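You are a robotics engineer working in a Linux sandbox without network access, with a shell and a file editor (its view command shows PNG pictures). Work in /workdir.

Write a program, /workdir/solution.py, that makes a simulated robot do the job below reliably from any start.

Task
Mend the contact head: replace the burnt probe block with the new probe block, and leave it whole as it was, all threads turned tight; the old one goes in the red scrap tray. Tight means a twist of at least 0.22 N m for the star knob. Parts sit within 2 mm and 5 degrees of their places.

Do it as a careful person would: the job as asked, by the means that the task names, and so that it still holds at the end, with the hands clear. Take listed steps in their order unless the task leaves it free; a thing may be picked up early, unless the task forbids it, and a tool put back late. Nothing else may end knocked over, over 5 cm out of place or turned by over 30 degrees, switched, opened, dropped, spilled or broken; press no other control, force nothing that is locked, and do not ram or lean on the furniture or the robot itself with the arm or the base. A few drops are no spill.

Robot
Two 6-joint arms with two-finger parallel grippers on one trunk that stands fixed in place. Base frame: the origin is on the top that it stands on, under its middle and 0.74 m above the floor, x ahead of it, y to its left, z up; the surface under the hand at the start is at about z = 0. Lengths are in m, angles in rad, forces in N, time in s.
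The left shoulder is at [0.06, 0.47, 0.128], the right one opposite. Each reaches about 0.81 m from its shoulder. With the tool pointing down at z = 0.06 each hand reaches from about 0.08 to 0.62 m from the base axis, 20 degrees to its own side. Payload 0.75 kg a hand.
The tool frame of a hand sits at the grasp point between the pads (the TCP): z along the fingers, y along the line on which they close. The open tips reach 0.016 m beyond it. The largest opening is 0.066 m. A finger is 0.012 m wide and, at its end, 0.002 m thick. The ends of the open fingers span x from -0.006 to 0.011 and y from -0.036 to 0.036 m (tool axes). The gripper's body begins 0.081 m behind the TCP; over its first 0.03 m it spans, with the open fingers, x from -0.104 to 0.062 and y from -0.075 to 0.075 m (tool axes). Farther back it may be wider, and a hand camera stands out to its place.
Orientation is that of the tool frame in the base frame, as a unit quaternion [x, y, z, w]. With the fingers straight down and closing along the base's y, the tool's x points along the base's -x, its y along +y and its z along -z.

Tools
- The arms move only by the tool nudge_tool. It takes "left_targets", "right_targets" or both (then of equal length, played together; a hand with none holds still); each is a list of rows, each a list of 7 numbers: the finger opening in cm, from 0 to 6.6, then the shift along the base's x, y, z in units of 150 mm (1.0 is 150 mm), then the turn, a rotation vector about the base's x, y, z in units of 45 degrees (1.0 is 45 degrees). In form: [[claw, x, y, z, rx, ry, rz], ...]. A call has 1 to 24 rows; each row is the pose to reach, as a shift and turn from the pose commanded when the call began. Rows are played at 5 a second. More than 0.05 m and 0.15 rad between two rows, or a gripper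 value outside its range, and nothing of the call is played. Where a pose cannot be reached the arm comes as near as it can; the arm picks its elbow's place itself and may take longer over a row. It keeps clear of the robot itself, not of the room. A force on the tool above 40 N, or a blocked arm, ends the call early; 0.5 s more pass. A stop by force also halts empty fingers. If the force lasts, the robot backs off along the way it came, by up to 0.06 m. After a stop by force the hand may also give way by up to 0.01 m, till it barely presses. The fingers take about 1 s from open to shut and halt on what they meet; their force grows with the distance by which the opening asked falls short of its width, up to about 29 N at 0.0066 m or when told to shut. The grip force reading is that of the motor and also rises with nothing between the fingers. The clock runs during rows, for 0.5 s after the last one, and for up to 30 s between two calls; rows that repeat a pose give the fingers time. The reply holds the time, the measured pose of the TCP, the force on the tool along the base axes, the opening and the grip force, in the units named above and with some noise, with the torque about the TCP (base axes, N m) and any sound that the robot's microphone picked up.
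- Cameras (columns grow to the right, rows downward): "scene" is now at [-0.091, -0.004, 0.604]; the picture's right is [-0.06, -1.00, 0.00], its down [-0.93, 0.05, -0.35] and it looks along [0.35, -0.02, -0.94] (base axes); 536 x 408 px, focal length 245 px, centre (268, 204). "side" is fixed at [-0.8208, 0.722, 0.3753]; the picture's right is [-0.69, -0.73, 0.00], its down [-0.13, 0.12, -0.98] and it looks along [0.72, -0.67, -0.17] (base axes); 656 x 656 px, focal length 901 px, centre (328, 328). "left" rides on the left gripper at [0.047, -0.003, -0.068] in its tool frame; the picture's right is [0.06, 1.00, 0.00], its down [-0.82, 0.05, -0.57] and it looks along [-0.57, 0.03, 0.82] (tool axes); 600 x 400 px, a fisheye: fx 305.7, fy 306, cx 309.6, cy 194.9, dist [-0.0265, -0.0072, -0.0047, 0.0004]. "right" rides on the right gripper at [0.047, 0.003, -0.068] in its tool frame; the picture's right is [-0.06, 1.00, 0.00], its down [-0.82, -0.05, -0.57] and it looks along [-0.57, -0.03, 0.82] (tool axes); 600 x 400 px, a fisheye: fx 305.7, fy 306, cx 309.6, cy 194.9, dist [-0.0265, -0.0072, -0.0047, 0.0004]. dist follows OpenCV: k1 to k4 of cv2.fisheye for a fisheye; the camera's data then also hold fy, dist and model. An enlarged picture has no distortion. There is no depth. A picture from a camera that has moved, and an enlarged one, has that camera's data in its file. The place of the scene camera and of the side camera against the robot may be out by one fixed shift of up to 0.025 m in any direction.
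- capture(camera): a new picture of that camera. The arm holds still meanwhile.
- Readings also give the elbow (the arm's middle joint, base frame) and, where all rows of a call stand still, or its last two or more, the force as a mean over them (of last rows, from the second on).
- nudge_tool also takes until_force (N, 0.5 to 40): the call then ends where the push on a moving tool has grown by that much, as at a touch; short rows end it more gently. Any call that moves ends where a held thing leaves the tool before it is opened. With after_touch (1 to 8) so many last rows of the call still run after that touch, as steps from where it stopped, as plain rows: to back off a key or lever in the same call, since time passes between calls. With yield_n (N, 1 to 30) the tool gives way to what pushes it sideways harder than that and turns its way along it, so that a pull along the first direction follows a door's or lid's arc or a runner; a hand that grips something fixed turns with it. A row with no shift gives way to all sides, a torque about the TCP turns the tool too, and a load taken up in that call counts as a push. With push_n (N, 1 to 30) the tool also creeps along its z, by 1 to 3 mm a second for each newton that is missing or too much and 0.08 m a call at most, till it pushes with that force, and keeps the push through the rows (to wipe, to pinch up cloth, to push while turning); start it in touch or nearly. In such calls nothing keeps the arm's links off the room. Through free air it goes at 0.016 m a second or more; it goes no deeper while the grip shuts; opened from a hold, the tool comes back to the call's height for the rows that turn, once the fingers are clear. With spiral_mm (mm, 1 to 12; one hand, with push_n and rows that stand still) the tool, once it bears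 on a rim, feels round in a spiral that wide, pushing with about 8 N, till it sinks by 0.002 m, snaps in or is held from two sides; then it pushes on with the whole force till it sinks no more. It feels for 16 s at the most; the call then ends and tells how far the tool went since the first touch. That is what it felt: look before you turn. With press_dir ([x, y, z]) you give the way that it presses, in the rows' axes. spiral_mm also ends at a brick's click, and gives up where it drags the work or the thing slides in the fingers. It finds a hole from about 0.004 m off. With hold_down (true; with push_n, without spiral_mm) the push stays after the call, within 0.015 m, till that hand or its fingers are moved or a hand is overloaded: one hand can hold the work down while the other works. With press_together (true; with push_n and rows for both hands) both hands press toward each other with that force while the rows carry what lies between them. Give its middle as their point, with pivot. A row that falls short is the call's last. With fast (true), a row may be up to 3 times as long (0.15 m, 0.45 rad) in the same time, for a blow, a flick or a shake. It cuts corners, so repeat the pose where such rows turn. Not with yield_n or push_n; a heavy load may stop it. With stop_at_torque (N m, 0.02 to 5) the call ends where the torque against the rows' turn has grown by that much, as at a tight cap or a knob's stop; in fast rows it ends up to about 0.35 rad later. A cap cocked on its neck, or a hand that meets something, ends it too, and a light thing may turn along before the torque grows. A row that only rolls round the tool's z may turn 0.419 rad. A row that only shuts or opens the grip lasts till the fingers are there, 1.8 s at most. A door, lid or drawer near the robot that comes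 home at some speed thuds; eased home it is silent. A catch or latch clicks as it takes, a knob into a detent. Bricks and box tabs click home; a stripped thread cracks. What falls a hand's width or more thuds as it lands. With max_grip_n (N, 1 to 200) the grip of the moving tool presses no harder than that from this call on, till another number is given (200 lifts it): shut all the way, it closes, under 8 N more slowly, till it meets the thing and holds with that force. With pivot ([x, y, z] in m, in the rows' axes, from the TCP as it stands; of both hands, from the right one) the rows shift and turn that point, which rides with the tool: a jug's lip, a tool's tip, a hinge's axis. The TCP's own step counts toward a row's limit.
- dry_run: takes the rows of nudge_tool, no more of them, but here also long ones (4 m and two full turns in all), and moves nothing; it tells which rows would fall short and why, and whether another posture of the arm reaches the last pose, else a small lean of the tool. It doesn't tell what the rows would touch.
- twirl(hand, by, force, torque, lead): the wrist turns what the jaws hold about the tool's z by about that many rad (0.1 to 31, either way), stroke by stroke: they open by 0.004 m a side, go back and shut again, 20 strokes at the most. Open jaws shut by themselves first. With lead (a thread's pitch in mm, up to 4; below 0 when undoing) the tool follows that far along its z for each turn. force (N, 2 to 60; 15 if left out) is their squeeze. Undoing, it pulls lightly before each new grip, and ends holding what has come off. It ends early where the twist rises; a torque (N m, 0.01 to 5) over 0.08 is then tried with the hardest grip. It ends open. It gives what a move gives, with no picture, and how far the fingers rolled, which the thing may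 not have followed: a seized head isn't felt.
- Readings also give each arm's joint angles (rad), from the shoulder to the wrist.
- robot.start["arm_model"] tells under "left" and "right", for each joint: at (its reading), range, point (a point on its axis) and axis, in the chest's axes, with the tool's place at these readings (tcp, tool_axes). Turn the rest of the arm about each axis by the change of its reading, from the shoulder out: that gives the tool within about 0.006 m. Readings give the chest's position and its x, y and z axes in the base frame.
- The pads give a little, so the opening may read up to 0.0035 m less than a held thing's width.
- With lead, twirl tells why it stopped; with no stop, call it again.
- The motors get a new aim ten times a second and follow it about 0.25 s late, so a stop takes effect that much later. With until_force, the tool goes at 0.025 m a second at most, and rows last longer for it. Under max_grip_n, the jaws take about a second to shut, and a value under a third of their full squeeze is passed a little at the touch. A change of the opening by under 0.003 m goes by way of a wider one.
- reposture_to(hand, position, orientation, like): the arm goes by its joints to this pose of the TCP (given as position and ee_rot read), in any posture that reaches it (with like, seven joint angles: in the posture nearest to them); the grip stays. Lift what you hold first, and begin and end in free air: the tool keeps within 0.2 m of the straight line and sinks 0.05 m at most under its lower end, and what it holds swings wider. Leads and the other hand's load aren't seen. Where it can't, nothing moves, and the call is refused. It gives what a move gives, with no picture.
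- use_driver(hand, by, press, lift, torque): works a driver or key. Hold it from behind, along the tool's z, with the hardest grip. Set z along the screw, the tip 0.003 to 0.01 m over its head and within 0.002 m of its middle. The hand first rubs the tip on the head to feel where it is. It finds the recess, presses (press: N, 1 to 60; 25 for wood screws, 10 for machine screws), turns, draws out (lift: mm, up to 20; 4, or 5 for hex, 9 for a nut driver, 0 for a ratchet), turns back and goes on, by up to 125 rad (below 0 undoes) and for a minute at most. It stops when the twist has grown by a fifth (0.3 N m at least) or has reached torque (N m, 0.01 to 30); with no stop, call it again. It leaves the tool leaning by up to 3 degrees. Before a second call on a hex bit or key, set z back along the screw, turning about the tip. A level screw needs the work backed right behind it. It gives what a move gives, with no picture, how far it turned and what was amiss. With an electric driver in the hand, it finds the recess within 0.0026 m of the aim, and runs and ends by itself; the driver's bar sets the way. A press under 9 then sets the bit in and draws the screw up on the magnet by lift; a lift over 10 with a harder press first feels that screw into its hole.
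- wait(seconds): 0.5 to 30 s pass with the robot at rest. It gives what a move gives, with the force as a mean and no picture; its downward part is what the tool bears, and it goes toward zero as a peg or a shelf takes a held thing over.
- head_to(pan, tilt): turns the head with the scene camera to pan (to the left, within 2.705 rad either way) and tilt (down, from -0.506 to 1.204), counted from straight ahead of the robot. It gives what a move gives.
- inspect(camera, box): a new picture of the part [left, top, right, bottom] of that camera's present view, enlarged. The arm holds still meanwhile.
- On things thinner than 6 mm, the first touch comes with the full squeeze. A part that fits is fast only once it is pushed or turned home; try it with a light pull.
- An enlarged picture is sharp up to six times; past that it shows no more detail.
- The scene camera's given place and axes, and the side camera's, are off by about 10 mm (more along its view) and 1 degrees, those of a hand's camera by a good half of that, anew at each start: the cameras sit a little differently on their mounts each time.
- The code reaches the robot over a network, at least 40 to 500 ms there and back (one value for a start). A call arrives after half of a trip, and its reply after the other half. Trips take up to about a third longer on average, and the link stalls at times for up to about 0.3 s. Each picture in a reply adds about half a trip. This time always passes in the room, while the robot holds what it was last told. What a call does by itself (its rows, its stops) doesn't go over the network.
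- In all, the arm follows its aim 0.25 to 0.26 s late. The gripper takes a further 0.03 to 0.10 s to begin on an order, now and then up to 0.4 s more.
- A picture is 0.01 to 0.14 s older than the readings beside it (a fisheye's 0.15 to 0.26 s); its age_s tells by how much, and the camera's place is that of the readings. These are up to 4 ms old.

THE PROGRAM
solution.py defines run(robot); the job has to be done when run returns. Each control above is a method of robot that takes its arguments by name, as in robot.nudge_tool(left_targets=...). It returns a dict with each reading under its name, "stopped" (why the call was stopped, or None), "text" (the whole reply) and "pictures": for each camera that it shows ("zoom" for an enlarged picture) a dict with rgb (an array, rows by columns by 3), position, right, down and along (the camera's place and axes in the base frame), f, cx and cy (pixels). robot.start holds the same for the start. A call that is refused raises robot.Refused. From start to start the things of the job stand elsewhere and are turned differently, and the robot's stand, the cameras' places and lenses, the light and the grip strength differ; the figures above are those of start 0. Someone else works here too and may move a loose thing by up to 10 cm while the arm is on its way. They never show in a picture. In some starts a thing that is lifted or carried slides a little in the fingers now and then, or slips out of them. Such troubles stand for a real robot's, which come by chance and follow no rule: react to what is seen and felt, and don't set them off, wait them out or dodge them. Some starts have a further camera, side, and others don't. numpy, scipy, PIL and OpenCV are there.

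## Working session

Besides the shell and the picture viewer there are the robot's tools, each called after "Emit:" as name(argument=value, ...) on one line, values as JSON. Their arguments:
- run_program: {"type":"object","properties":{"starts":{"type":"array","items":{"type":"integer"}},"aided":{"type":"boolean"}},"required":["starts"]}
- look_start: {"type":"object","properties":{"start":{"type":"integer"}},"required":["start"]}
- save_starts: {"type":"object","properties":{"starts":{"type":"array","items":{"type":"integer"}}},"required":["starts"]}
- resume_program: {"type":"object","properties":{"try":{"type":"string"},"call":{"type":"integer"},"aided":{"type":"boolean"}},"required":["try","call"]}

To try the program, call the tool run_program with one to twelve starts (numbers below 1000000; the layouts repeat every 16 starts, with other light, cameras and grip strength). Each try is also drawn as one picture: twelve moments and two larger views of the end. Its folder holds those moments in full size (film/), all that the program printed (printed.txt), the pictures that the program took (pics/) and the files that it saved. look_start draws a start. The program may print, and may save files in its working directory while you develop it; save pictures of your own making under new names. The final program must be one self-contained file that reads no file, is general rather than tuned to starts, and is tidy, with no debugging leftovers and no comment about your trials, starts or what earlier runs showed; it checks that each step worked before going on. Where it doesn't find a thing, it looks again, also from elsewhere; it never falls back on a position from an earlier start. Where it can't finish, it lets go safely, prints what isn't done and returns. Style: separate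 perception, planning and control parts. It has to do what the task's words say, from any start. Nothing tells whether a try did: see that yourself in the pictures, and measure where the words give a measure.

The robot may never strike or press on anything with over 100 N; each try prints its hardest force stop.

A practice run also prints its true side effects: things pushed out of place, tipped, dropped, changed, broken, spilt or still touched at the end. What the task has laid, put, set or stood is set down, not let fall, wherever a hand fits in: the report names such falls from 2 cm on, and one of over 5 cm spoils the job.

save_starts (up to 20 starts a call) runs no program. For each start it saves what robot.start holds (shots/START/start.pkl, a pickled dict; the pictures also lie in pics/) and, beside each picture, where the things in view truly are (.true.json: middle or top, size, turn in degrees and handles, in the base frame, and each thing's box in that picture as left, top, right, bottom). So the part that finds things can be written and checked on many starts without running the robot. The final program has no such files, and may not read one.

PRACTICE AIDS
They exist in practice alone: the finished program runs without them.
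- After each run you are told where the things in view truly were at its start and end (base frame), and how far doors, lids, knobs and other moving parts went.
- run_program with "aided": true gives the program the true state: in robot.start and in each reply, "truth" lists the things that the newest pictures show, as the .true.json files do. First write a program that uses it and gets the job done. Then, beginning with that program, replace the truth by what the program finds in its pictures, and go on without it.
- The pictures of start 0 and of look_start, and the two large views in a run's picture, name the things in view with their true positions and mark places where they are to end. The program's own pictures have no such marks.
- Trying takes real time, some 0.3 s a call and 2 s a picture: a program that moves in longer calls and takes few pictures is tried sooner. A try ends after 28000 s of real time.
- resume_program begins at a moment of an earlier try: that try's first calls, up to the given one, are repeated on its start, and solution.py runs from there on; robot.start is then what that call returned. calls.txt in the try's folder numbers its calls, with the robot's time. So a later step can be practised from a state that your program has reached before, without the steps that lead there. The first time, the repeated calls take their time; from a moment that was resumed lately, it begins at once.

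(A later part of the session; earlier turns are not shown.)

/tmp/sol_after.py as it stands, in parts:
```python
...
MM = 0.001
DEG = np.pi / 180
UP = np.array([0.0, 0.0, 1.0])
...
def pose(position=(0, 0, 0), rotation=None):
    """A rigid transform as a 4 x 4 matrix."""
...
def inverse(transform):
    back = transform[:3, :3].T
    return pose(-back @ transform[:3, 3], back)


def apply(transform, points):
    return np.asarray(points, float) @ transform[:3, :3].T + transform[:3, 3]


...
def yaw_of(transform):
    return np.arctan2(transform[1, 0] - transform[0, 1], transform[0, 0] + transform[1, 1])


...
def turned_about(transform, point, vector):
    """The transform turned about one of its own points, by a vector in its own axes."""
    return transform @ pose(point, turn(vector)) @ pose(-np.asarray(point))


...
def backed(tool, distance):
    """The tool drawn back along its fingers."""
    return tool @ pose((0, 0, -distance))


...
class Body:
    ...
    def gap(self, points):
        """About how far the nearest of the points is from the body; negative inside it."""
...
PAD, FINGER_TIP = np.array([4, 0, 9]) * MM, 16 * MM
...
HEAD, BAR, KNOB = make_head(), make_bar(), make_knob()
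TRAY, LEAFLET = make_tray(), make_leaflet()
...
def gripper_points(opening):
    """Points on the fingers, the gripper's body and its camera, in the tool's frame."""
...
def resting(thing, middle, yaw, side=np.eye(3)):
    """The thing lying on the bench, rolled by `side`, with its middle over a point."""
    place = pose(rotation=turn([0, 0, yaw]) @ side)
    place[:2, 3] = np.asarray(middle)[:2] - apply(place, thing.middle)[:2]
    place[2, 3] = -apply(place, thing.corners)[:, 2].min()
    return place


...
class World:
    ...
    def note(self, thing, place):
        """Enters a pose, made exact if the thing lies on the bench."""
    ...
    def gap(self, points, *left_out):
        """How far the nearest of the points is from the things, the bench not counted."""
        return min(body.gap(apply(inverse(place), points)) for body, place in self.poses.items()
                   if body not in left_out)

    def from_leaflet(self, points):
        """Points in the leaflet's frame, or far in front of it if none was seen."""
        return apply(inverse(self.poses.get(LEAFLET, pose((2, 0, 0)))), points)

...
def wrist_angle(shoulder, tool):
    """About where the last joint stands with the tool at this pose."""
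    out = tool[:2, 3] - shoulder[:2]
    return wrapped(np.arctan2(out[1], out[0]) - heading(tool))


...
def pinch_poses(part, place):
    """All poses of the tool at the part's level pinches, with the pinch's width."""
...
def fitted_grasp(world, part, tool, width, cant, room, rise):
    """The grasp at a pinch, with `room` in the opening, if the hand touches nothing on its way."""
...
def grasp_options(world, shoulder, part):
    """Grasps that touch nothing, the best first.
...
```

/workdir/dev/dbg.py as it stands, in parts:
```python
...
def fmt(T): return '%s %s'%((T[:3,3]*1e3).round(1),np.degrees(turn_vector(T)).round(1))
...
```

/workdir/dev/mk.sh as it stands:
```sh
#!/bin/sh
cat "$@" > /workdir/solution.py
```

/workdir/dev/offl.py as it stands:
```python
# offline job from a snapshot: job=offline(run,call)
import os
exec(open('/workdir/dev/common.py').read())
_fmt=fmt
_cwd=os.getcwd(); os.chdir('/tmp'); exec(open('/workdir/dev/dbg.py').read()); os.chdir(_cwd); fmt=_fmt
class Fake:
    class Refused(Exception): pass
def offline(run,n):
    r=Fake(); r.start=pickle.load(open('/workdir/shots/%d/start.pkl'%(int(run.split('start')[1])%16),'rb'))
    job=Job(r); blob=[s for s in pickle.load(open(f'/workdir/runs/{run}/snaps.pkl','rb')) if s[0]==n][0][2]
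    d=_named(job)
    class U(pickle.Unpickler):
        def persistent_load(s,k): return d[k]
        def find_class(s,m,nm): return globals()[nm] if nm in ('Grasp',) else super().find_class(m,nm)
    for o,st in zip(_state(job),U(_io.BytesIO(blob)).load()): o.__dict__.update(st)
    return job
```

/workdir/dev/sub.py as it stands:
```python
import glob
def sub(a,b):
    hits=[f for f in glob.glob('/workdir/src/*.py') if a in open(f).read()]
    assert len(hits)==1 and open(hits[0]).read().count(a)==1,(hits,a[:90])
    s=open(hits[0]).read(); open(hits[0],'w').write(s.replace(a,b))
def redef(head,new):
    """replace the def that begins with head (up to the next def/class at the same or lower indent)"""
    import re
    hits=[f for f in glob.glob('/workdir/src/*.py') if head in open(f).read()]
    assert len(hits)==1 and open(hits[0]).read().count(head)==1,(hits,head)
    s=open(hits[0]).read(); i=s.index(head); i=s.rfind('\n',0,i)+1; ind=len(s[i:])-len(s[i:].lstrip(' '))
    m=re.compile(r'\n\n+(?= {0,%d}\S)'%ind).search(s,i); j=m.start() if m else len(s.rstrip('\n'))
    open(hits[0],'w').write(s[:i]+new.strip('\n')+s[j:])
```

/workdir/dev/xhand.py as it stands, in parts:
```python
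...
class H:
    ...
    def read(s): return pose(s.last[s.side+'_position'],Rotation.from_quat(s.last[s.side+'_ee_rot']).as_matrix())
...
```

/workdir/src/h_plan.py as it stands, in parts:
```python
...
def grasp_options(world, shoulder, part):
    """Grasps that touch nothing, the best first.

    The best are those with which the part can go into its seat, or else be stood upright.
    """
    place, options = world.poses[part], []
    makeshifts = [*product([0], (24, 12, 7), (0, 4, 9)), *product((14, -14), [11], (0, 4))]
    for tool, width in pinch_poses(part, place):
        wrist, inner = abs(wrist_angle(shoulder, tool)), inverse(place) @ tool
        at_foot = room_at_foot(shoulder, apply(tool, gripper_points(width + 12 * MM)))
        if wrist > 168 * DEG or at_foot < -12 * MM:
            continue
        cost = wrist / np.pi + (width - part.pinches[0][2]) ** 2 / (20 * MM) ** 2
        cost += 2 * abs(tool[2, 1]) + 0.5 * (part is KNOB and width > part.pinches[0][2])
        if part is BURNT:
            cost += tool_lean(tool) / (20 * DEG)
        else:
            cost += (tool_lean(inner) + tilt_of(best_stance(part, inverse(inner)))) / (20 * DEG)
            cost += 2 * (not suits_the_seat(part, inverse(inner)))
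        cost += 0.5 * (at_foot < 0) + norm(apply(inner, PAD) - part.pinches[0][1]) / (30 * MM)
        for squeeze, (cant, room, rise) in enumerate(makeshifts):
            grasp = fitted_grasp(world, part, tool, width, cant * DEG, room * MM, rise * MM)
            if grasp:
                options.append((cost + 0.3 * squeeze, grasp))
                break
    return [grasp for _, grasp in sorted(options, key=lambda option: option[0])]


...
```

```bash
cd /workdir && cat > /tmp/o55.py <<'E'
exec(open('/workdir/dev/offl.py').read())
job=offline('030_start55',485); w=job.world
print(w.traces)
w.note(BAR,resting(BAR,np.array([.346,-.183,0]),9*DEG))
P=w.poses[BAR]; print(fmt(P)); print('leaflet',fmt(w.poses[LEAFLET]))
print(w.from_leaflet(apply(P,BAR.corners))[:,0].max(), w.from_leaflet(apply(P,BAR.middle)))
sh=job.right.shoulder
print(len(grasp_options(w,sh,BAR)))
for cant in (0,14,-14,20,-20,26,-26):
  best=[]
  for tool,width in pinch_poses(BAR,P):
    if abs(wrist_angle(sh,tool))>168*DEG: continue
    op=width+11*MM
    t=turned_about(tool,PAD,(cant*DEG,0,0)); pts=gripper_points(op)
    margins=3*MM+0.06*(FINGER_TIP-pts[:,2]); lack=(margins-apply(t,pts)[:,2]).max()
    goal=backed(t,max(0,lack/-t[2,2]))
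    depth=FINGER_TIP-apply(inverse(goal)@P,BAR.hull)[:,2].min()
    way=np.stack([apply(backed(goal,b),pts) for b in (0,depth/2,depth)])
    grips=BAR.gap(apply(inverse(P)@goal,[PAD+2*MM*UP]))
    best.append((round(w.gap(np.vstack(way[:,pts[:,2]<-60*MM]),BAR)*1e3,1),round(w.gap(np.vstack(way),BAR)*1e3,1),round(lack*1e3,1),round(grips*1e3,1)))
  print(cant,sorted(best)[::-1][:4])
E
python3 /tmp/o55.py
```

```text
{<__main__.Part object at 0x7f43140a56d0>: array([ 0.1793, -0.113 ,  0.0712]), <__main__.Part object at 0x7f43140a5950>: array([0.181 , 0.1029, 0.0179]), <__main__.Part object at 0x7f43149678c0>: array([ 0.3459, -0.1826,  0.006 ])}
[ 345.5 -180.     0. ] [0. 0. 9.]
leaflet [ 358.5 -151.     8.8] [ 0.17  1.96 13.93]
-0.003698949469694013 [-0.0198 -0.0281 -0.0032]
0
0 [(-0.7, -0.7, np.float64(4.9), -3.1), (-0.9, -0.9, np.float64(4.9), -3.1), (-1.2, -1.2, np.float64(7.9), -3.1), (-1.3, -1.3, np.float64(1.9), -3.1)]
14 [(31.5, 5.1, np.float64(9.5), 1.6), (30.3, 4.0, np.float64(12.5), 1.6), (28.9, 2.5, np.float64(6.5), 1.6), (28.1, 4.1, np.float64(8.7), 0.8)]
-14 [(31.3, 5.1, np.float64(9.5), 1.6), (30.1, 4.0, np.float64(12.5), 1.6), (28.7, 4.1, np.float64(8.7), 0.8), (28.7, 2.5, np.float64(6.5), 1.6)]
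20 [(46.1, 8.6, np.float64(11.3), 3.5), (45.3, 7.8, np.float64(14.3), 3.5), (43.2, 5.7, np.float64(8.3), 3.5), (42.6, 7.5, np.float64(10.6), 2.7)]
-20 [(45.9, 8.6, np.float64(11.3), 3.5), (45.1, 7.8, np.float64(14.3), 3.5), (43.2, 7.5, np.float64(10.6), 2.7), (43.0, 5.7, np.float64(8.3), 3.5)]
26 [(58.5, 12.7, np.float64(13.0), 5.2), (57.1, 12.8, np.float64(13.0), 5.3), (56.8, 12.2, np.float64(16.0), 5.2), (56.7, 12.4, np.float64(16.0), 5.3)]
-26 [(60.7, 12.7, np.float64(13.0), 5.2), (56.7, 12.2, np.float64(16.0), 5.2), (56.7, 9.4, np.float64(10.0), 5.2), (56.1, 12.8, np.float64(13.0), 5.3)]
```

```bash
cd /workdir && cat > /tmp/o55.py <<'E'
exec(open('/workdir/dev/offl.py').read())
job=offline('030_start55',485); w=job.world
sh=job.right.shoulder
L=w.poses[LEAFLET]
import itertools
for gap in (0,2,4,8,12):
  for dy in (0,15,45):
    yaw=yaw_of(L)+dy*DEG
    P=resting(BAR,apply(L,(-0.05,-0.03,0))*[1,1,0],yaw)
    P=pose(L[:3,0]*[1,1,0]*(-gap*MM-apply(inverse(L)@P,BAR.corners)[:,0].max()))@P
    w.poses[BAR]=P; out={}
    for cant,room in itertools.product((0,6,8,10,14),(11,7)):
      n=0
      for tool,width in pinch_poses(BAR,P):
        if abs(wrist_angle(sh,tool))>168*DEG: continue
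        n+=any(fitted_grasp(w,BAR,tool,width,c*DEG,room*MM,r*MM) for c in {cant,-cant} for r in (0,4))
      out[cant,room]=n
    print(gap,dy,out)
E
time python3 /tmp/o55.py
```

```text
0 0 {(0, 11): 0, (0, 7): 0, (6, 11): 0, (6, 7): 0, (8, 11): 0, (8, 7): 0, (10, 11): 0, (10, 7): 0, (14, 11): 0, (14, 7): 0}
0 15 {(0, 11): 3, (0, 7): 3, (6, 11): 8, (6, 7): 13, (8, 11): 5, (8, 7): 12, (10, 11): 4, (10, 7): 10, (14, 11): 0, (14, 7): 2}
0 45 {(0, 11): 13, (0, 7): 13, (6, 11): 14, (6, 7): 14, (8, 11): 9, (8, 7): 12, (10, 11): 6, (10, 7): 9, (14, 11): 0, (14, 7): 1}
2 0 {(0, 11): 0, (0, 7): 0, (6, 11): 0, (6, 7): 0, (8, 11): 0, (8, 7): 0, (10, 11): 0, (10, 7): 0, (14, 11): 0, (14, 7): 0}
2 15 {(0, 11): 6, (0, 7): 6, (6, 11): 14, (6, 7): 14, (8, 11): 9, (8, 7): 13, (10, 11): 8, (10, 7): 10, (14, 11): 0, (14, 7): 2}
2 45 {(0, 11): 13, (0, 7): 16, (6, 11): 17, (6, 7): 20, (8, 11): 9, (8, 7): 14, (10, 11): 6, (10, 7): 10, (14, 11): 0, (14, 7): 1}
4 0 {(0, 11): 0, (0, 7): 0, (6, 11): 0, (6, 7): 0, (8, 11): 0, (8, 7): 0, (10, 11): 0, (10, 7): 0, (14, 11): 0, (14, 7): 0}
4 15 {(0, 11): 7, (0, 7): 7, (6, 11): 15, (6, 7): 19, (8, 11): 9, (8, 7): 13, (10, 11): 8, (10, 7): 11, (14, 11): 0, (14, 7): 2}
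4 45 {(0, 11): 17, (0, 7): 17, (6, 11): 21, (6, 7): 20, (8, 11): 10, (8, 7): 15, (10, 11): 7, (10, 7): 10, (14, 11): 0, (14, 7): 2}
8 0 {(0, 11): 0, (0, 7): 0, (6, 11): 2, (6, 7): 13, (8, 11): 0, (8, 7): 18, (10, 11): 4, (10, 7): 14, (14, 11): 0, (14, 7): 2}
8 15 {(0, 11): 11, (0, 7): 11, (6, 11): 21, (6, 7): 21, (8, 11): 13, (8, 7): 19, (10, 11): 10, (10, 7): 13, (14, 11): 0, (14, 7): 2}
8 45 {(0, 11): 18, (0, 7): 18, (6, 11): 21, (6, 7): 21, (8, 11): 10, (8, 7): 15, (10, 11): 7, (10, 7): 10, (14, 11): 0, (14, 7): 2}
12 0 {(0, 11): 0, (0, 7): 0, (6, 11): 18, (6, 7): 18, (8, 11): 14, (8, 7): 22, (10, 11): 10, (10, 7): 14, (14, 11): 0, (14, 7): 2}
12 15 {(0, 11): 16, (0, 7): 16, (6, 11): 25, (6, 7): 25, (8, 11): 13, (8, 7): 20, (10, 11): 10, (10, 7): 14, (14, 11): 0, (14, 7): 2}
12 45 {(0, 11): 17, (0, 7): 17, (6, 11): 21, (6, 7): 21, (8, 11): 10, (8, 7): 15, (10, 11): 8, (10, 7): 11, (14, 11): 0, (14, 7): 2}
real	0m42.177s
user	0m35.575s
sys	0m6.645s
```

```bash
cd /workdir && cat > /tmp/ed.py <<'E'
exec(open('/workdir/dev/sub.py').read())
sub("""    makeshifts = [*product([0], (24, 12, 7), (0, 4, 9)), *product((14, -14), [11], (0, 4))]
""","""    makeshifts = [*product([0], (24, 12, 7), (0, 4, 9)), *product((7, -7), [7], [0]),
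                  *product((14, -14), [11], (0, 4))]
""")
E
python3 /tmp/ed.py; cp -r src old/src_v4; dev/mk.sh src/*.py dev/dbg.py; python3 -c "import solution" && echo ok; rm -f log.txt
```

```text
ok
```

Emit:
run_program(starts=[56,57,58,59,60,61,62,63], aided=true)

```text
start 56: the program ran to its end; ended at 678 s after 628 calls; force stops 0; side effects: none; picture: runs/032_start56/film.png
truly, at the start (base frame, m): new probe block middle [0.103, -0.296, 0.017], turned -143.0 degrees; clamp bar middle [0.18, -0.077, 0.054], turned -90.0 degrees; star knob middle [0.18, -0.074, 0.073], turned -90.0 degrees; burnt probe block middle [0.18, -0.022, 0.051], turned -90.0 degrees; scrap tray top [0.175, 0.2, 0.004], turned -90.0 degrees; leaflet middle [0.475, -0.08, 0.133], turned -83.0 degrees; red scrap tray middle [0.175, 0.2, 0.018], turned -90.0 degrees
truly, at the end (base frame, m): new probe block middle [0.18, -0.022, 0.051], turned -90.0 degrees; clamp bar middle [0.18, -0.077, 0.054], turned -90.0 degrees; star knob middle [0.18, -0.074, 0.072], turned 175.0 degrees; burnt probe block middle [0.177, 0.203, 0.021], turned -89.0 degrees; scrap tray top [0.175, 0.2, 0.004], turned -90.0 degrees; red scrap tray middle [0.175, 0.2, 0.018], turned -90.0 degrees; leaflet middle [0.475, -0.08, 0.133], turned -83.0 degrees
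the star knob is tight at about 0.41 N m
the contact head is mended

start 57: the program ran to its end; ended at 675 s after 612 calls; force stops 0; side effects: none; picture: runs/032_start57/film.png
truly, at the start (base frame, m): new probe block middle [0.066, -0.182, 0.017], turned 173.0 degrees; clamp bar middle [0.18, -0.077, 0.054], turned -90.0 degrees; star knob middle [0.18, -0.074, 0.073], turned -90.0 degrees; burnt probe block middle [0.18, -0.022, 0.051], turned -90.0 degrees; scrap tray top [0.175, 0.2, 0.004], turned -90.0 degrees; leaflet middle [0.424, -0.177, 0.133], turned -96.0 degrees; red scrap tray middle [0.175, 0.2, 0.018], turned -90.0 degrees
truly, at the end (base frame, m): new probe block middle [0.18, -0.022, 0.051], turned -90.0 degrees; clamp bar middle [0.18, -0.077, 0.054], turned -90.0 degrees; star knob middle [0.18, -0.074, 0.072], turned 70.0 degrees; burnt probe block middle [0.176, 0.199, 0.021], turned -90.0 degrees; scrap tray top [0.175, 0.2, 0.004], turned -90.0 degrees; leaflet middle [0.424, -0.177, 0.133], turned -96.0 degrees; red scrap tray middle [0.175, 0.2, 0.018], turned -90.0 degrees
the star knob is tight at about 0.47 N m
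the contact head is mended

start 58: the program ran to its end; ended at 754 s after 661 calls; force stops 0; side effects: none; picture: runs/032_start58/film.png
truly, at the start (base frame, m): new probe block middle [0.25, -0.272, 0.017], turned 161.0 degrees; clamp bar middle [0.18, -0.077, 0.054], turned -90.0 degrees; star knob middle [0.18, -0.074, 0.073], turned -90.0 degrees; burnt probe block middle [0.18, -0.022, 0.051], turned -90.0 degrees; scrap tray top [0.175, 0.2, 0.004], turned -90.0 degrees; leaflet middle [0.416, 0.048, 0.133], turned -88.0 degrees; red scrap tray middle [0.175, 0.2, 0.018], turned -90.0 degrees
truly, at the end (base frame, m): new probe block middle [0.18, -0.022, 0.051], turned -90.0 degrees; clamp bar middle [0.18, -0.077, 0.054], turned -90.0 degrees; star knob middle [0.18, -0.074, 0.072], turned 112.0 degrees; burnt probe block middle [0.174, 0.198, 0.021], turned -90.0 degrees; scrap tray top [0.175, 0.2, 0.004], turned -90.0 degrees; red scrap tray middle [0.175, 0.2, 0.018], turned -90.0 degrees; leaflet middle [0.416, 0.048, 0.133], turned -88.0 degrees
the clamp bar slipped out of the fingers
the star knob is tight at about 0.45 N m
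the contact head is mended

start 59: the program ran to its end; ended at 684 s after 653 calls; force stops 0; side effects: none; picture: runs/032_start59/film.png
truly, at the start (base frame, m): new probe block middle [0.02, -0.306, 0.017], turned -29.0 degrees; clamp bar middle [0.13, -0.077, 0.054], turned -90.0 degrees; star knob middle [0.13, -0.074, 0.073], turned -90.0 degrees; burnt probe block middle [0.13, -0.022, 0.051], turned -90.0 degrees; scrap tray top [0.125, 0.2, 0.004], turned -90.0 degrees; leaflet middle [0.378, -0.157, 0.133], turned -99.0 degrees
truly, at the end (base frame, m): new probe block middle [0.13, -0.022, 0.051], turned -90.0 degrees; clamp bar middle [0.13, -0.077, 0.054], turned -90.0 degrees; star knob middle [0.13, -0.074, 0.072], turned 114.0 degrees; burnt probe block middle [0.129, 0.204, 0.021], turned -90.0 degrees; scrap tray top [0.125, 0.2, 0.004], turned -90.0 degrees; leaflet middle [0.378, -0.157, 0.133], turned -99.0 degrees; red scrap tray middle [0.125, 0.2, 0.018], turned -90.0 degrees
the star knob is tight at about 0.47 N m
the contact head is mended

start 60: the program ran to its end; ended at 699 s after 645 calls; force stops 0; side effects: none; picture: runs/032_start60/film.png
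truly, at the start (base frame, m): new probe block middle [0.092, -0.225, 0.017], turned -25.0 degrees; clamp bar middle [0.18, -0.077, 0.054], turned -90.0 degrees; star knob middle [0.18, -0.074, 0.073], turned -90.0 degrees; burnt probe block middle [0.18, -0.022, 0.051], turned -90.0 degrees; scrap tray top [0.175, 0.2, 0.004], turned -90.0 degrees; red scrap tray middle [0.175, 0.2, 0.018], turned -90.0 degrees; leaflet middle [0.487, -0.089, 0.133], turned -84.0 degrees
truly, at the end (base frame, m): new probe block middle [0.18, -0.022, 0.051], turned -90.0 degrees; clamp bar middle [0.18, -0.077, 0.054], turned -90.0 degrees; star knob middle [0.18, -0.074, 0.072], turned 109.0 degrees; burnt probe block middle [0.176, 0.2, 0.021], turned -89.0 degrees; scrap tray top [0.175, 0.2, 0.004], turned -90.0 degrees; red scrap tray middle [0.175, 0.2, 0.018], turned -90.0 degrees; leaflet middle [0.487, -0.089, 0.133], turned -84.0 degrees
the star knob is tight at about 0.47 N m
the contact head is mended

start 61: the program ran to its end; ended at 718 s after 685 calls; force stops 0; side effects: none; picture: runs/032_start61/film.png
truly, at the start (base frame, m): new probe block middle [0.173, -0.227, 0.017], turned -75.0 degrees; clamp bar middle [0.13, -0.027, 0.054], turned -90.0 degrees; star knob middle [0.13, -0.024, 0.073], turned -90.0 degrees; burnt probe block middle [0.13, 0.028, 0.051], turned -90.0 degrees; scrap tray top [0.125, 0.25, 0.004], turned -90.0 degrees; leaflet middle [0.359, -0.019, 0.133], turned -97.0 degrees; red scrap tray middle [0.125, 0.25, 0.018], turned -90.0 degrees
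truly, at the end (base frame, m): new probe block middle [0.13, 0.028, 0.051], turned -90.0 degrees; clamp bar middle [0.13, -0.027, 0.054], turned -90.0 degrees; star knob middle [0.13, -0.024, 0.072], turned 114.0 degrees; burnt probe block middle [0.121, 0.255, 0.021], turned -91.0 degrees; scrap tray top [0.125, 0.25, 0.004], turned -90.0 degrees; red scrap tray middle [0.125, 0.25, 0.018], turned -90.0 degrees; leaflet middle [0.359, -0.019, 0.133], turned -97.0 degrees
the star knob is tight at about 0.47 N m
the contact head is mended

start 62: the program ran to its end; ended at 894 s after 684 calls; force stops 0; side effects: none; picture: runs/032_start62/film.png
truly, at the start (base frame, m): new probe block middle [0.117, -0.279, 0.017], turned 177.0 degrees; clamp bar middle [0.18, -0.077, 0.054], turned -90.0 degrees; star knob middle [0.18, -0.074, 0.073], turned -90.0 degrees; burnt probe block middle [0.18, -0.022, 0.051], turned -90.0 degrees; scrap tray top [0.175, 0.2, 0.004], turned -90.0 degrees; leaflet middle [0.424, -0.048, 0.133], turned -108.0 degrees; red scrap tray middle [0.175, 0.2, 0.018], turned -90.0 degrees
truly, at the end (base frame, m): new probe block middle [0.18, -0.022, 0.051], turned -90.0 degrees; clamp bar middle [0.18, -0.077, 0.054], turned -90.0 degrees; star knob middle [0.18, -0.074, 0.072], turned 93.0 degrees; burnt probe block middle [0.175, 0.199, 0.021], turned -89.0 degrees; scrap tray top [0.175, 0.2, 0.004], turned -90.0 degrees; red scrap tray middle [0.175, 0.2, 0.018], turned -90.0 degrees; leaflet middle [0.424, -0.048, 0.133], turned -108.0 degrees
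the star knob is not where it was
the star knob is tight at about 0.49 N m
the contact head is mended

start 63: the program ran to its end; ended at 736 s after 630 calls; force stops 0; side effects: none; picture: runs/032_start63/film.png
truly, at the start (base frame, m): new probe block middle [0.171, -0.224, 0.017], turned -87.0 degrees; clamp bar middle [0.13, -0.077, 0.054], turned -90.0 degrees; star knob middle [0.13, -0.074, 0.073], turned -90.0 degrees; burnt probe block middle [0.13, -0.022, 0.051], turned -90.0 degrees; scrap tray top [0.125, 0.2, 0.004], turned -90.0 degrees; leaflet middle [0.365, 0.068, 0.133], turned -98.0 degrees; red scrap tray middle [0.125, 0.2, 0.018], turned -90.0 degrees
truly, at the end (base frame, m): new probe block middle [0.13, -0.022, 0.051], turned -90.0 degrees; clamp bar middle [0.13, -0.077, 0.054], turned -90.0 degrees; star knob middle [0.13, -0.074, 0.072], turned 118.0 degrees; burnt probe block middle [0.125, 0.2, 0.021], turned -89.0 degrees; scrap tray top [0.125, 0.2, 0.004], turned -90.0 degrees; red scrap tray middle [0.125, 0.2, 0.018], turned -90.0 degrees; leaflet middle [0.365, 0.068, 0.133], turned -98.0 degrees
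the star knob is tight at about 0.40 N m
the contact head is mended
```

```bash
cd /workdir; grep -n -B8 -A14 TROUBLE runs/032_start62/log.txt | cut -c1-200; echo ======; grep -n -B6 -A16 TROUBLE runs/032_start58/log.txt | cut -c1-200; grep -c "cannot reach" runs/032_*/log.txt; grep -h MOVED runs/032_*/log.txt; grep -h "False" runs/032_*/log.txt | grep -v "advance\|match" | cut -c1-170 | head -20
```

```text
214-   #436 sight knob False 0.00 0 tool [0. 0. 0.] [0. 0. 0.] at [  15.2 -136.3   -0. ] [ 0.   0.  -0.7] true [ 162. -293.   13.] y-121 t0
215-   #437 sight knob False 0.00 0 tool [0. 0. 0.] [0. 0. 0.] at [  15.2 -136.3   -0. ] [ 0.   0.  -0.7] true [ 162. -293.   13.] y-121 t0
216-   #437 match 0.37 False
217-   #437 recognise star knob 0.62 15 mid [ 21. 326.  21.] y145 t88 true [ 162. -293.   13.] y-121 t0
218-   #437 match 0.15 False
219-   #437 recognise star knob 0.18 19 mid [ 206. -128.   28.] y41 t4 true [ 162. -293.   13.] y-121 t0
220-   #437 match 0.00 False
221-   #437 recognise star knob 0.00 0 mid [ 206. -203.   12.] y45 t0 true [ 162. -293.   13.] y-121 t0
222:#437 TROUBLE the star knob is not where it was
223-#439 SNAP step 6
224-#439 >> put_on star knob t=558 real=779
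225-#439 >> search star knob t=558 real=779
226-#441 travel [  61.6 -330.6  282.6] [ 1.   0.2 -0.2] F[-0.2  0.4 -0.5] w55.4 g0 true [ 162. -293.   13.] y-121 t0
227-   #443 match 1.00 True
228-   #443 recognise star knob 0.86 89 mid [ 162. -284.   11.] y-1 t0 true [ 162. -293.   13.] y-121 t0
229-#443 >> search_for star knob t=561 real=789
230-#448 travel [ -47.4 -246.7  139.6] [-0.1 -0.4 44.6] F[0.  0.6 0.9] w65.6 g0 true [ 162. -293.   13.] y-121 t0
231-   #449 match 1.00 True
232-   #449 recognise star knob 0.71 77 mid [ 166. -289.   13.] y-1 t1 true [ 162. -293.   13.] y-121 t0
233-#449 >> pick star knob t=571 real=801
234-#453 travel [ -12.9 -220.2   73.3] [ 0.5  0.1 87.4] F[0.4 0.3 1.3] w55.2 g0 true [ 162. -293.   13.] y-121 t0
235-   #454 sight knob True 0.93 97 tool [ 0.6 -0.5 -0.4] [ 0.7 -0.1 -0.1] at [ -15.7 -222.5   -0. ] [ 0.   0.  -1.5] true [ 162. -293.   13.] y-121 t0
236-#455 >> reach_round star knob t=580 real=809
======
111-#203 shut_on [-0.5 -1.2 64.9] [-0.1  0.4 90.1] F[-0.3 -0.5  2.3] w25.4 g33 true [180. -77.  54.] y0 t0
112-#211 draw_up=1 [ -1.   -0.3 100.3] [ 0.1  0.2 90.2] F[-0.5  0.4 -2.9] w25.4 g33 | load [-1.   0.9 35.5] [0.3 0.2 0.2] true [180. -76.  89.] y0 t0
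113-   #212 load True 0.96 192 change [-0.1  0.1  0. ] [ 0.2 -0.1  0.2]
114-   #212 sight head True 1.00 241 tool [ 0.5 -0.2 -1.2] [-0.1  0.   0. ] 
115-#212 >> stand_aside t=278 real=392
116-   #216 STOP nudge_tool stopped in row 7 (right hand): the held thing left the tool; the commanded pose is now the measured one
117:#216 TROUBLE the clamp bar slipped out of the fingers
118-#217 SNAP step 2
119-#217 >> take_off clamp bar t=284 real=400
120-#217 >> search clamp bar t=284 real=400
121-#219 travel [  62.5 -328.1  279.5] [-0.5 -0.4  0.8] F[-1.3 -0.8 -1. ] w20.1 g0 true [  54. -125.    6.] y49 t0
122-   #221 match 0.97 True
123-   #221 recognise clamp bar 0.99 197 mid [  50. -119.    2.] y50 t0 true [  54. -125.    6.] y49 t0
124-#221 >> search_for clamp bar t=287 real=412
125-#226 travel [-124.6  -90.9  140.1] [ 0.3  0.2 89.9] F[ 0.4 -2.1 -0.8] w66.2 g0 true [  54. -125.    6.] y49 t0
126-   #227 match 0.95 True
127-   #227 recognise clamp bar 0.99 204 mid [  44. -115.    2.] y50 t2 true [  54. -125.    6.] y49 t0
128-#227 SNAP step 3
129-#227 >> scrap_burnt_block t=297 real=429
130-#230 travel [  64.9 -332.9  280.5] [-0.4  0.1 -0.4] F[-0.3  0.6 -1.2] w66.2 g0 true [  54. -125.    6.] y49 t0
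131-#230 >> get_bearings t=306 real=435
132-#234 travel [ 15.5  72.6 167.5] [  0.1   0.3 -90.5] F[-1.6  3.  -1.9] w66.0 g0 true [  54. -125.    6.] y49 t0
133-   calib True [-2.7  0.9 -8.4] [-0.  -0.3 -0.6]
runs/032_start56/log.txt:0
runs/032_start57/log.txt:0
runs/032_start58/log.txt:0
runs/032_start59/log.txt:1
runs/032_start60/log.txt:0
runs/032_start61/log.txt:0
runs/032_start62/log.txt:0
runs/032_start63/log.txt:0
   #436 sight knob False 0.00 0 tool [0. 0. 0.] [0. 0. 0.] at [  15.2 -136.3   -0. ] [ 0.   0.  -0.7] true [ 162. -293.   13.] y-121 t0
   #437 sight knob False 0.00 0 tool [0. 0. 0.] [0. 0. 0.] at [  15.2 -136.3   -0. ] [ 0.   0.  -0.7] true [ 162. -293.   13.] y-121 t0
```

```bash
cd /workdir && cat src/a_geometry.py src/b_body.py; sed -n 1,60p src/c_shapes.py; sed -n 135,155p src/c_shapes.py
```

```text
"""Mend the contact head: exchange its burnt probe block for the new one.

The parts are found by fitting their known shapes to camera pictures. Every grasp and
every insertion is steered by what the hand's own camera sees of the fingers, the held
part and the goal, because the arm's readings are only good to some millimetres.

Sections: geometry, shapes, perception, planning, control, the job. Lengths are in metres
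and angles in radians unless said otherwise.
"""
from collections import namedtuple
from itertools import islice, product

import cv2
import numpy as np
from scipy.spatial import ConvexHull
from scipy.spatial.transform import Rotation

MM = 0.001
DEG = np.pi / 180
UP = np.array([0.0, 0.0, 1.0])


# ======================================================================================
# Geometry
# ======================================================================================

def pose(position=(0, 0, 0), rotation=None):
    """A rigid transform as a 4 x 4 matrix."""
    result = np.eye(4)
    result[:3, 3] = position
    if rotation is not None:
        result[:3, :3] = rotation
    return result


def turn(vector):
    return Rotation.from_rotvec(np.asarray(vector, float)).as_matrix()


def turn_vector(rotation):
    return Rotation.from_matrix(rotation[:3, :3]).as_rotvec()


def upright(position, yaw=0.0):
    return pose(position, turn([0, 0, yaw]))


def inverse(transform):
    back = transform[:3, :3].T
    return pose(-back @ transform[:3, 3], back)


def apply(transform, points):
    return np.asarray(points, float) @ transform[:3, :3].T + transform[:3, 3]


def stepped(transform, step):
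    """The transform shifted and turned by a 6-vector in its own axes."""
    return transform @ pose(step[:3], turn(step[3:]))


def step_between(first, second):
    """The 6-vector, in the axes of `first`, that leads to `second`."""
    change = inverse(first) @ second
    return np.r_[change[:3, 3], turn_vector(change)]


def yaw_of(transform):
    return np.arctan2(transform[1, 0] - transform[0, 1], transform[0, 0] + transform[1, 1])


def tilt_of(transform):
    return np.arccos(np.clip(transform[2, 2], -1, 1))


def wrapped(angle, period=2 * np.pi):
    return (angle + period / 2) % period - period / 2


def norm(vector):
    return float(np.linalg.norm(vector))


def turned_about(transform, point, vector):
    """The transform turned about one of its own points, by a vector in its own axes."""
    return transform @ pose(point, turn(vector)) @ pose(-np.asarray(point))


def step_change(frame):
    """The matrix that takes a small step to the same step in the axes of `frame`."""
    back = frame[:3, :3].T
    return np.block([[back, back @ np.cross(frame[:3, 3], np.eye(3))], [np.zeros((3, 3)), back]])


def raised(transform, height):
    return pose((0, 0, height)) @ transform


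def backed(tool, distance):
    """The tool drawn back along its fingers."""
    return tool @ pose((0, 0, -distance))


def turn_onto(first, second):
    """The shortest rotation vector that turns one unit vector onto another."""
    axis = np.cross(first, second)
    angle = np.arctan2(norm(axis), np.dot(first, second))
    return angle * (axis / norm(axis) if norm(axis) > 1e-9 else np.array([0.0, 1, 0]))


def grid(axes, reaches, step):
    """Points on a lattice along the given axes (columns), out to `reaches` along each."""
    counts = [int(reach / step + 1e-9) for reach in reaches]
    steps = np.meshgrid(*(np.arange(-count, count + 1) * step for count in counts))
    return np.stack([s.ravel() for s in steps], axis=1) @ axes[:3, :len(reaches)].T


def tool_lean(tool):
    return np.pi - tilt_of(tool)


def heading(tool):
    """The yaw of a tool that points more or less down."""
    return yaw_of(tool @ np.diag([-1.0, 1, -1, 1]))


def tool_down(position, yaw=0.0):
    """The tool with its fingers straight down; at yaw 0 they close along y."""
    return pose(position, turn([0, 0, yaw]) @ np.diag([-1.0, 1, -1]))


# ======================================================================================
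# Shapes
# ======================================================================================

COLOURS = {
    'bench': (95, 135, 135), 'metal': (195, 193, 193), 'black': (42, 42, 42),
    'red': (150, 40, 38), 'burnt': (75, 52, 36), 'cream': (210, 195, 155),
    'gold': (140, 110, 45), 'green': (70, 190, 155), 'yellow': (205, 170, 80),
    'paper': (235, 230, 215), 'hidden': (42, 42, 42),
}
STUFFS = list(COLOURS)
BENCH, HIDDEN = STUFFS.index('bench'), STUFFS.index('hidden')


class Solid:
    """A convex piece of a body, or a convex hollow cut out of it."""

    def __init__(self, corners, stuff, hollow=False, tracked=True):
        self.corners = np.asarray(corners, float)
        self.stuff, self.hollow, self.tracked = STUFFS.index(stuff), hollow, tracked
        hull = ConvexHull(self.corners)
        _, first, face = np.unique(hull.equations.round(6) + 0.0, axis=0,
                                   return_index=True, return_inverse=True)
        self.planes = hull.equations[first]
        face = face.ravel()
        edges = {}
        for index, (corner_ids, neighbours) in enumerate(zip(hull.simplices, hull.neighbors)):
            for k, other in enumerate(neighbours):
                if hull.equations[index, :3] @ hull.equations[other, :3] < 0.9999:
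                    edges[tuple(sorted(np.delete(corner_ids, k)))] = (face[index], face[other])
        self.edges = sorted(edges.items())

    def samples(self, spacing):
        """Rows of point, direction and the normals of both faces along all edges."""
        rows = []
        for (a, b), (left, right) in self.edges:
            span = self.corners[b] - self.corners[a]
            count = max(1, round(norm(span) / spacing))
            for k in range(count):
                rows.append(np.r_[self.corners[a] + span * (k + 0.5) / count, span / norm(span),
                                  self.planes[left, :3], self.planes[right, :3]])
        return rows

    def span(self, eye, rays):
        """The inverse depths at which rays (columns) enter and leave."""
        height = self.planes[:, :3] @ eye + self.planes[:, 3] + 1e-12
        nearness = np.float32(self.planes[:, :3] / -height[:, None]) @ rays
        return nearness[height > 0].min(0, initial=np.inf), nearness[height < 0].max(0, initial=0)


class Body:
    """A rigid thing made of solids, with points along its edges for fitting.

    `stuff` is its main colour, `period` the turn about z after which it looks the same,
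    `looks` lists the bodies that it may appear as from above and `ups` those of its own
    directions that may point up when it lies about.
    """

    def __init__(self, name, stuff, solids, spacing=1.5 * MM):
        self.name, self.stuff = name, STUFFS.index(stuff)
        self.period, self.looks, self.ups = 2 * np.pi, [self], [UP]
        self.solids = [s for s in solids if not s.hollow]
        self.hollows = [s for s in solids if s.hollow]
        self.corners = np.vstack([s.corners for s in self.solids])
        self.size = np.ptp(self.corners, axis=0)
        self.middle = self.corners.min(0) + self.size / 2
        self.radius = np.linalg.norm(self.corners - self.middle, axis=1).max()
        self.stuffs = np.array([s.stuff for s in self.solids])
        self.planes = np.vstack([s.planes for s in self.solids]).astype(np.float32)
        self.starts = np.cumsum([0] + [len(s.planes) for s in self.solids[:-1]])
        rows = np.array([row for s in solids if s.tracked for row in s.samples(spacing)])
        self.points, self.directions, self.left, self.right = np.split(rows.reshape(-1, 12), 4, 1)

    def cast(self, eye, rays):
        """Inverse depth and stuff of what the rays hit first; a miss has inverse depth 0."""
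        rays = np.ascontiguousarray(rays.T, np.float32)
        enter, leave = np.stack([solid.span(eye, rays) for solid in self.solids], axis=1)
        for hollow in self.hollows:
            start, end = hollow.span(eye, rays)
            enter = np.where((enter < start) & (enter > end), end, enter)
        nearness = np.where((enter > leave) & np.isfinite(enter), enter, 0)
        return nearness.max(0), self.stuffs[nearness.argmax(0)]

    def gap(self, points):
        """About how far the nearest of the points is from the body; negative inside it."""
        points = np.asarray(points)
        beyond = np.maximum(np.abs(points - self.middle) - self.size / 2, 0)
        outside = np.linalg.norm(beyond, axis=1)
        if outside.min() > 0.06:
            return float(outside.min())
        heights = self.planes[:, :3] @ points.T + self.planes[:, 3:]
        gaps = np.maximum.reduceat(heights, self.starts).min(0)
        return float(np.where(outside > 0, np.maximum(gaps, outside), gaps).min())


def prism(outline, bottom, top, stuff, **options):
    """An outline, raised from bottom to top; all in millimetres."""
    return Solid([(x * MM, y * MM, z * MM) for z in (bottom, top) for x, y in outline],
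                 stuff, **options)


def oblong(x0, x1, y0, y1, bevel=0.0):
    if not bevel:
        return [(x0, y0), (x1, y0), (x1, y1), (x0, y1)]
    return [(x0 + bevel, y0), (x1 - bevel, y0), (x1, y0 + bevel), (x1, y1 - bevel),
            (x1 - bevel, y1), (x0 + bevel, y1), (x0, y1 - bevel), (x0, y0 + bevel)]


def disc(x, y, radius, sides=16):
    angles = np.arange(sides) * 2 * np.pi / sides
    return list(zip(x + radius * np.cos(angles), y + radius * np.sin(angles)))


class Part(Body):
    """A loose part. Its origin lies in its underside and the fingers close along its x.

    `seat` is its place in the head's frame and `entry` how far above that it first meets
    the head. `pinches` lists the ways to hold it, the usual one first: the direction in
    which the fingers close, the point between the pads and the width. All in millimetres.
    """

    def __init__(self, name, stuff, solids, seat, entry, pinches, spacing=1.2 * MM):
        super().__init__(name, stuff, solids, spacing)
        self.seat, self.entry = pose(np.array(seat) * MM), entry * MM
        self.ups = [np.array(up) / norm(up) for up in product((1, 0, -1), repeat=3) if any(up)]
        self.hull = self.corners[ConvexHull(self.corners).vertices]
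        self.surface = np.vstack([self.hull, self.points[::8]])
        self.pinches = [(np.array(axis, float), np.array(point) * MM, width * MM)
                        for axis, point, width in pinches]
        self.usual_grasp = tool_down(self.pinches[0][1], 90 * DEG) @ pose(-PAD)


CONTACTS = [(x, y) for x in (-7, 9) for y in (-5, 7, 19)]
BAR_HOLES, BAR_TURNED_OVER = (0, -29), pose((0, 0, 12 * MM), np.diag([-1.0, 1, -1]))
PITCH, THREAD_LENGTH = 1.25 * MM, 7.5 * MM
PAD, FINGER_TIP = np.array([4, 0, 9]) * MM, 16 * MM
TRAY_FLOOR = 4 * MM


def make_head():
    """The origin lies on the bench under the stud, and y points to the probe block.

    The sides of the base plate mirror the bench.
    """
    sensor = [(x, y, z) for y in (37.6, 66.8) for x, z in oblong(-46.85, -35.7, 22.3, 29.7, 0.85)]
    pocket = [(-21, 21), (21, 21), (21, 83), (-13, 83), (-21, 75)]
    plate = oblong(-51.78, 51.78, -70.8, 118.66, 7.9)
    solids = [prism(disc(x, 52 + y, 3.37), 34.3, 34.35, 'yellow') for x, y in CONTACTS]
    solids += [prism(disc(x, y, 5.86), 12.1, 14.64, 'black')
               for x in (-39, 39) for y in (-58.1, 106)]
    solids += [prism(plate, 12, 12.28, 'metal'), prism(plate, 0, 12, 'bench', tracked=False),
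               prism(oblong(-31, 31, -46, 93.8, 4), 12.28, 42.1, 'metal'),
               prism(pocket, 34.33, 43, 'metal', hollow=True, tracked=False),
               prism(oblong(-15, 15, -39, -19), 42, 48, 'metal', tracked=False),
               Solid(np.array(sensor) * MM, 'green')]
    solids += [prism(outline, bottom, top, 'hidden', tracked=False) for outline, bottom, top in (
        (disc(0, 0, 4.3, 8), 42, 74), (disc(0, -29, 3.8, 8), 48, 57),
        (oblong(-48, -31, 40, 65), 12, 22), (oblong(-45, -37, 28, 37), 21, 30),
        (oblong(30, 48, 31, 76), 13, 35), (oblong(44, 84, 42, 62), 0, 31))]
    return Body('contact head', 'metal', solids)


def make_block(name, stuff, pins):
    def outline(y0):
        return [(-19.4, y0), (19.4, y0), (20, y0 + 0.6), (20, 29.4), (19.4, 30),
                (-12.1, 30), (-20, 22.1), (-20, y0 + 0.6)]
    solids = [prism(outline(-29.8), 0, 13.8, stuff), prism(outline(-15.9), 13.8, 24.9, stuff)]
    solids += [prism(disc(x, y, radius, 8), bottom, top, pins) for x, y in CONTACTS
               for radius, bottom, top in ((2.4, 24.9, 28.6), (1.9, 28.6, 33.2))]
    pinches = [((1, 0, 0), (0, y, z), 40) for y, z in ((1, 20), (16, 12), (-18, 7))]
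    pinches += [((0, 1, 0), (0, 0, 9.5), 60)]
    root = [(x, side * y, -60) for x in (-28, 27) for y in (5, 40)]
    return Body('finger', 'black', [Solid(np.array(tip + waist) * MM, 'black'),
                                    Solid(np.array(waist + root) * MM, 'hidden', tracked=False)],
                0.8 * MM)


HEAD, BAR, KNOB = make_head(), make_bar(), make_knob()
TRAY, LEAFLET = make_tray(), make_leaflet()
BURNT = make_block('burnt probe block', 'burnt', 'burnt')
NEW = make_block('new probe block', 'cream', 'gold')
FINGERS = {side: make_finger(side) for side in (-1, 1)}


def alone(body):
    return [(body, np.eye(4))]


def fingers_at(opening):
    return [(body, pose((0, side * opening / 2, 0))) for side, body in FINGERS.items()]
```

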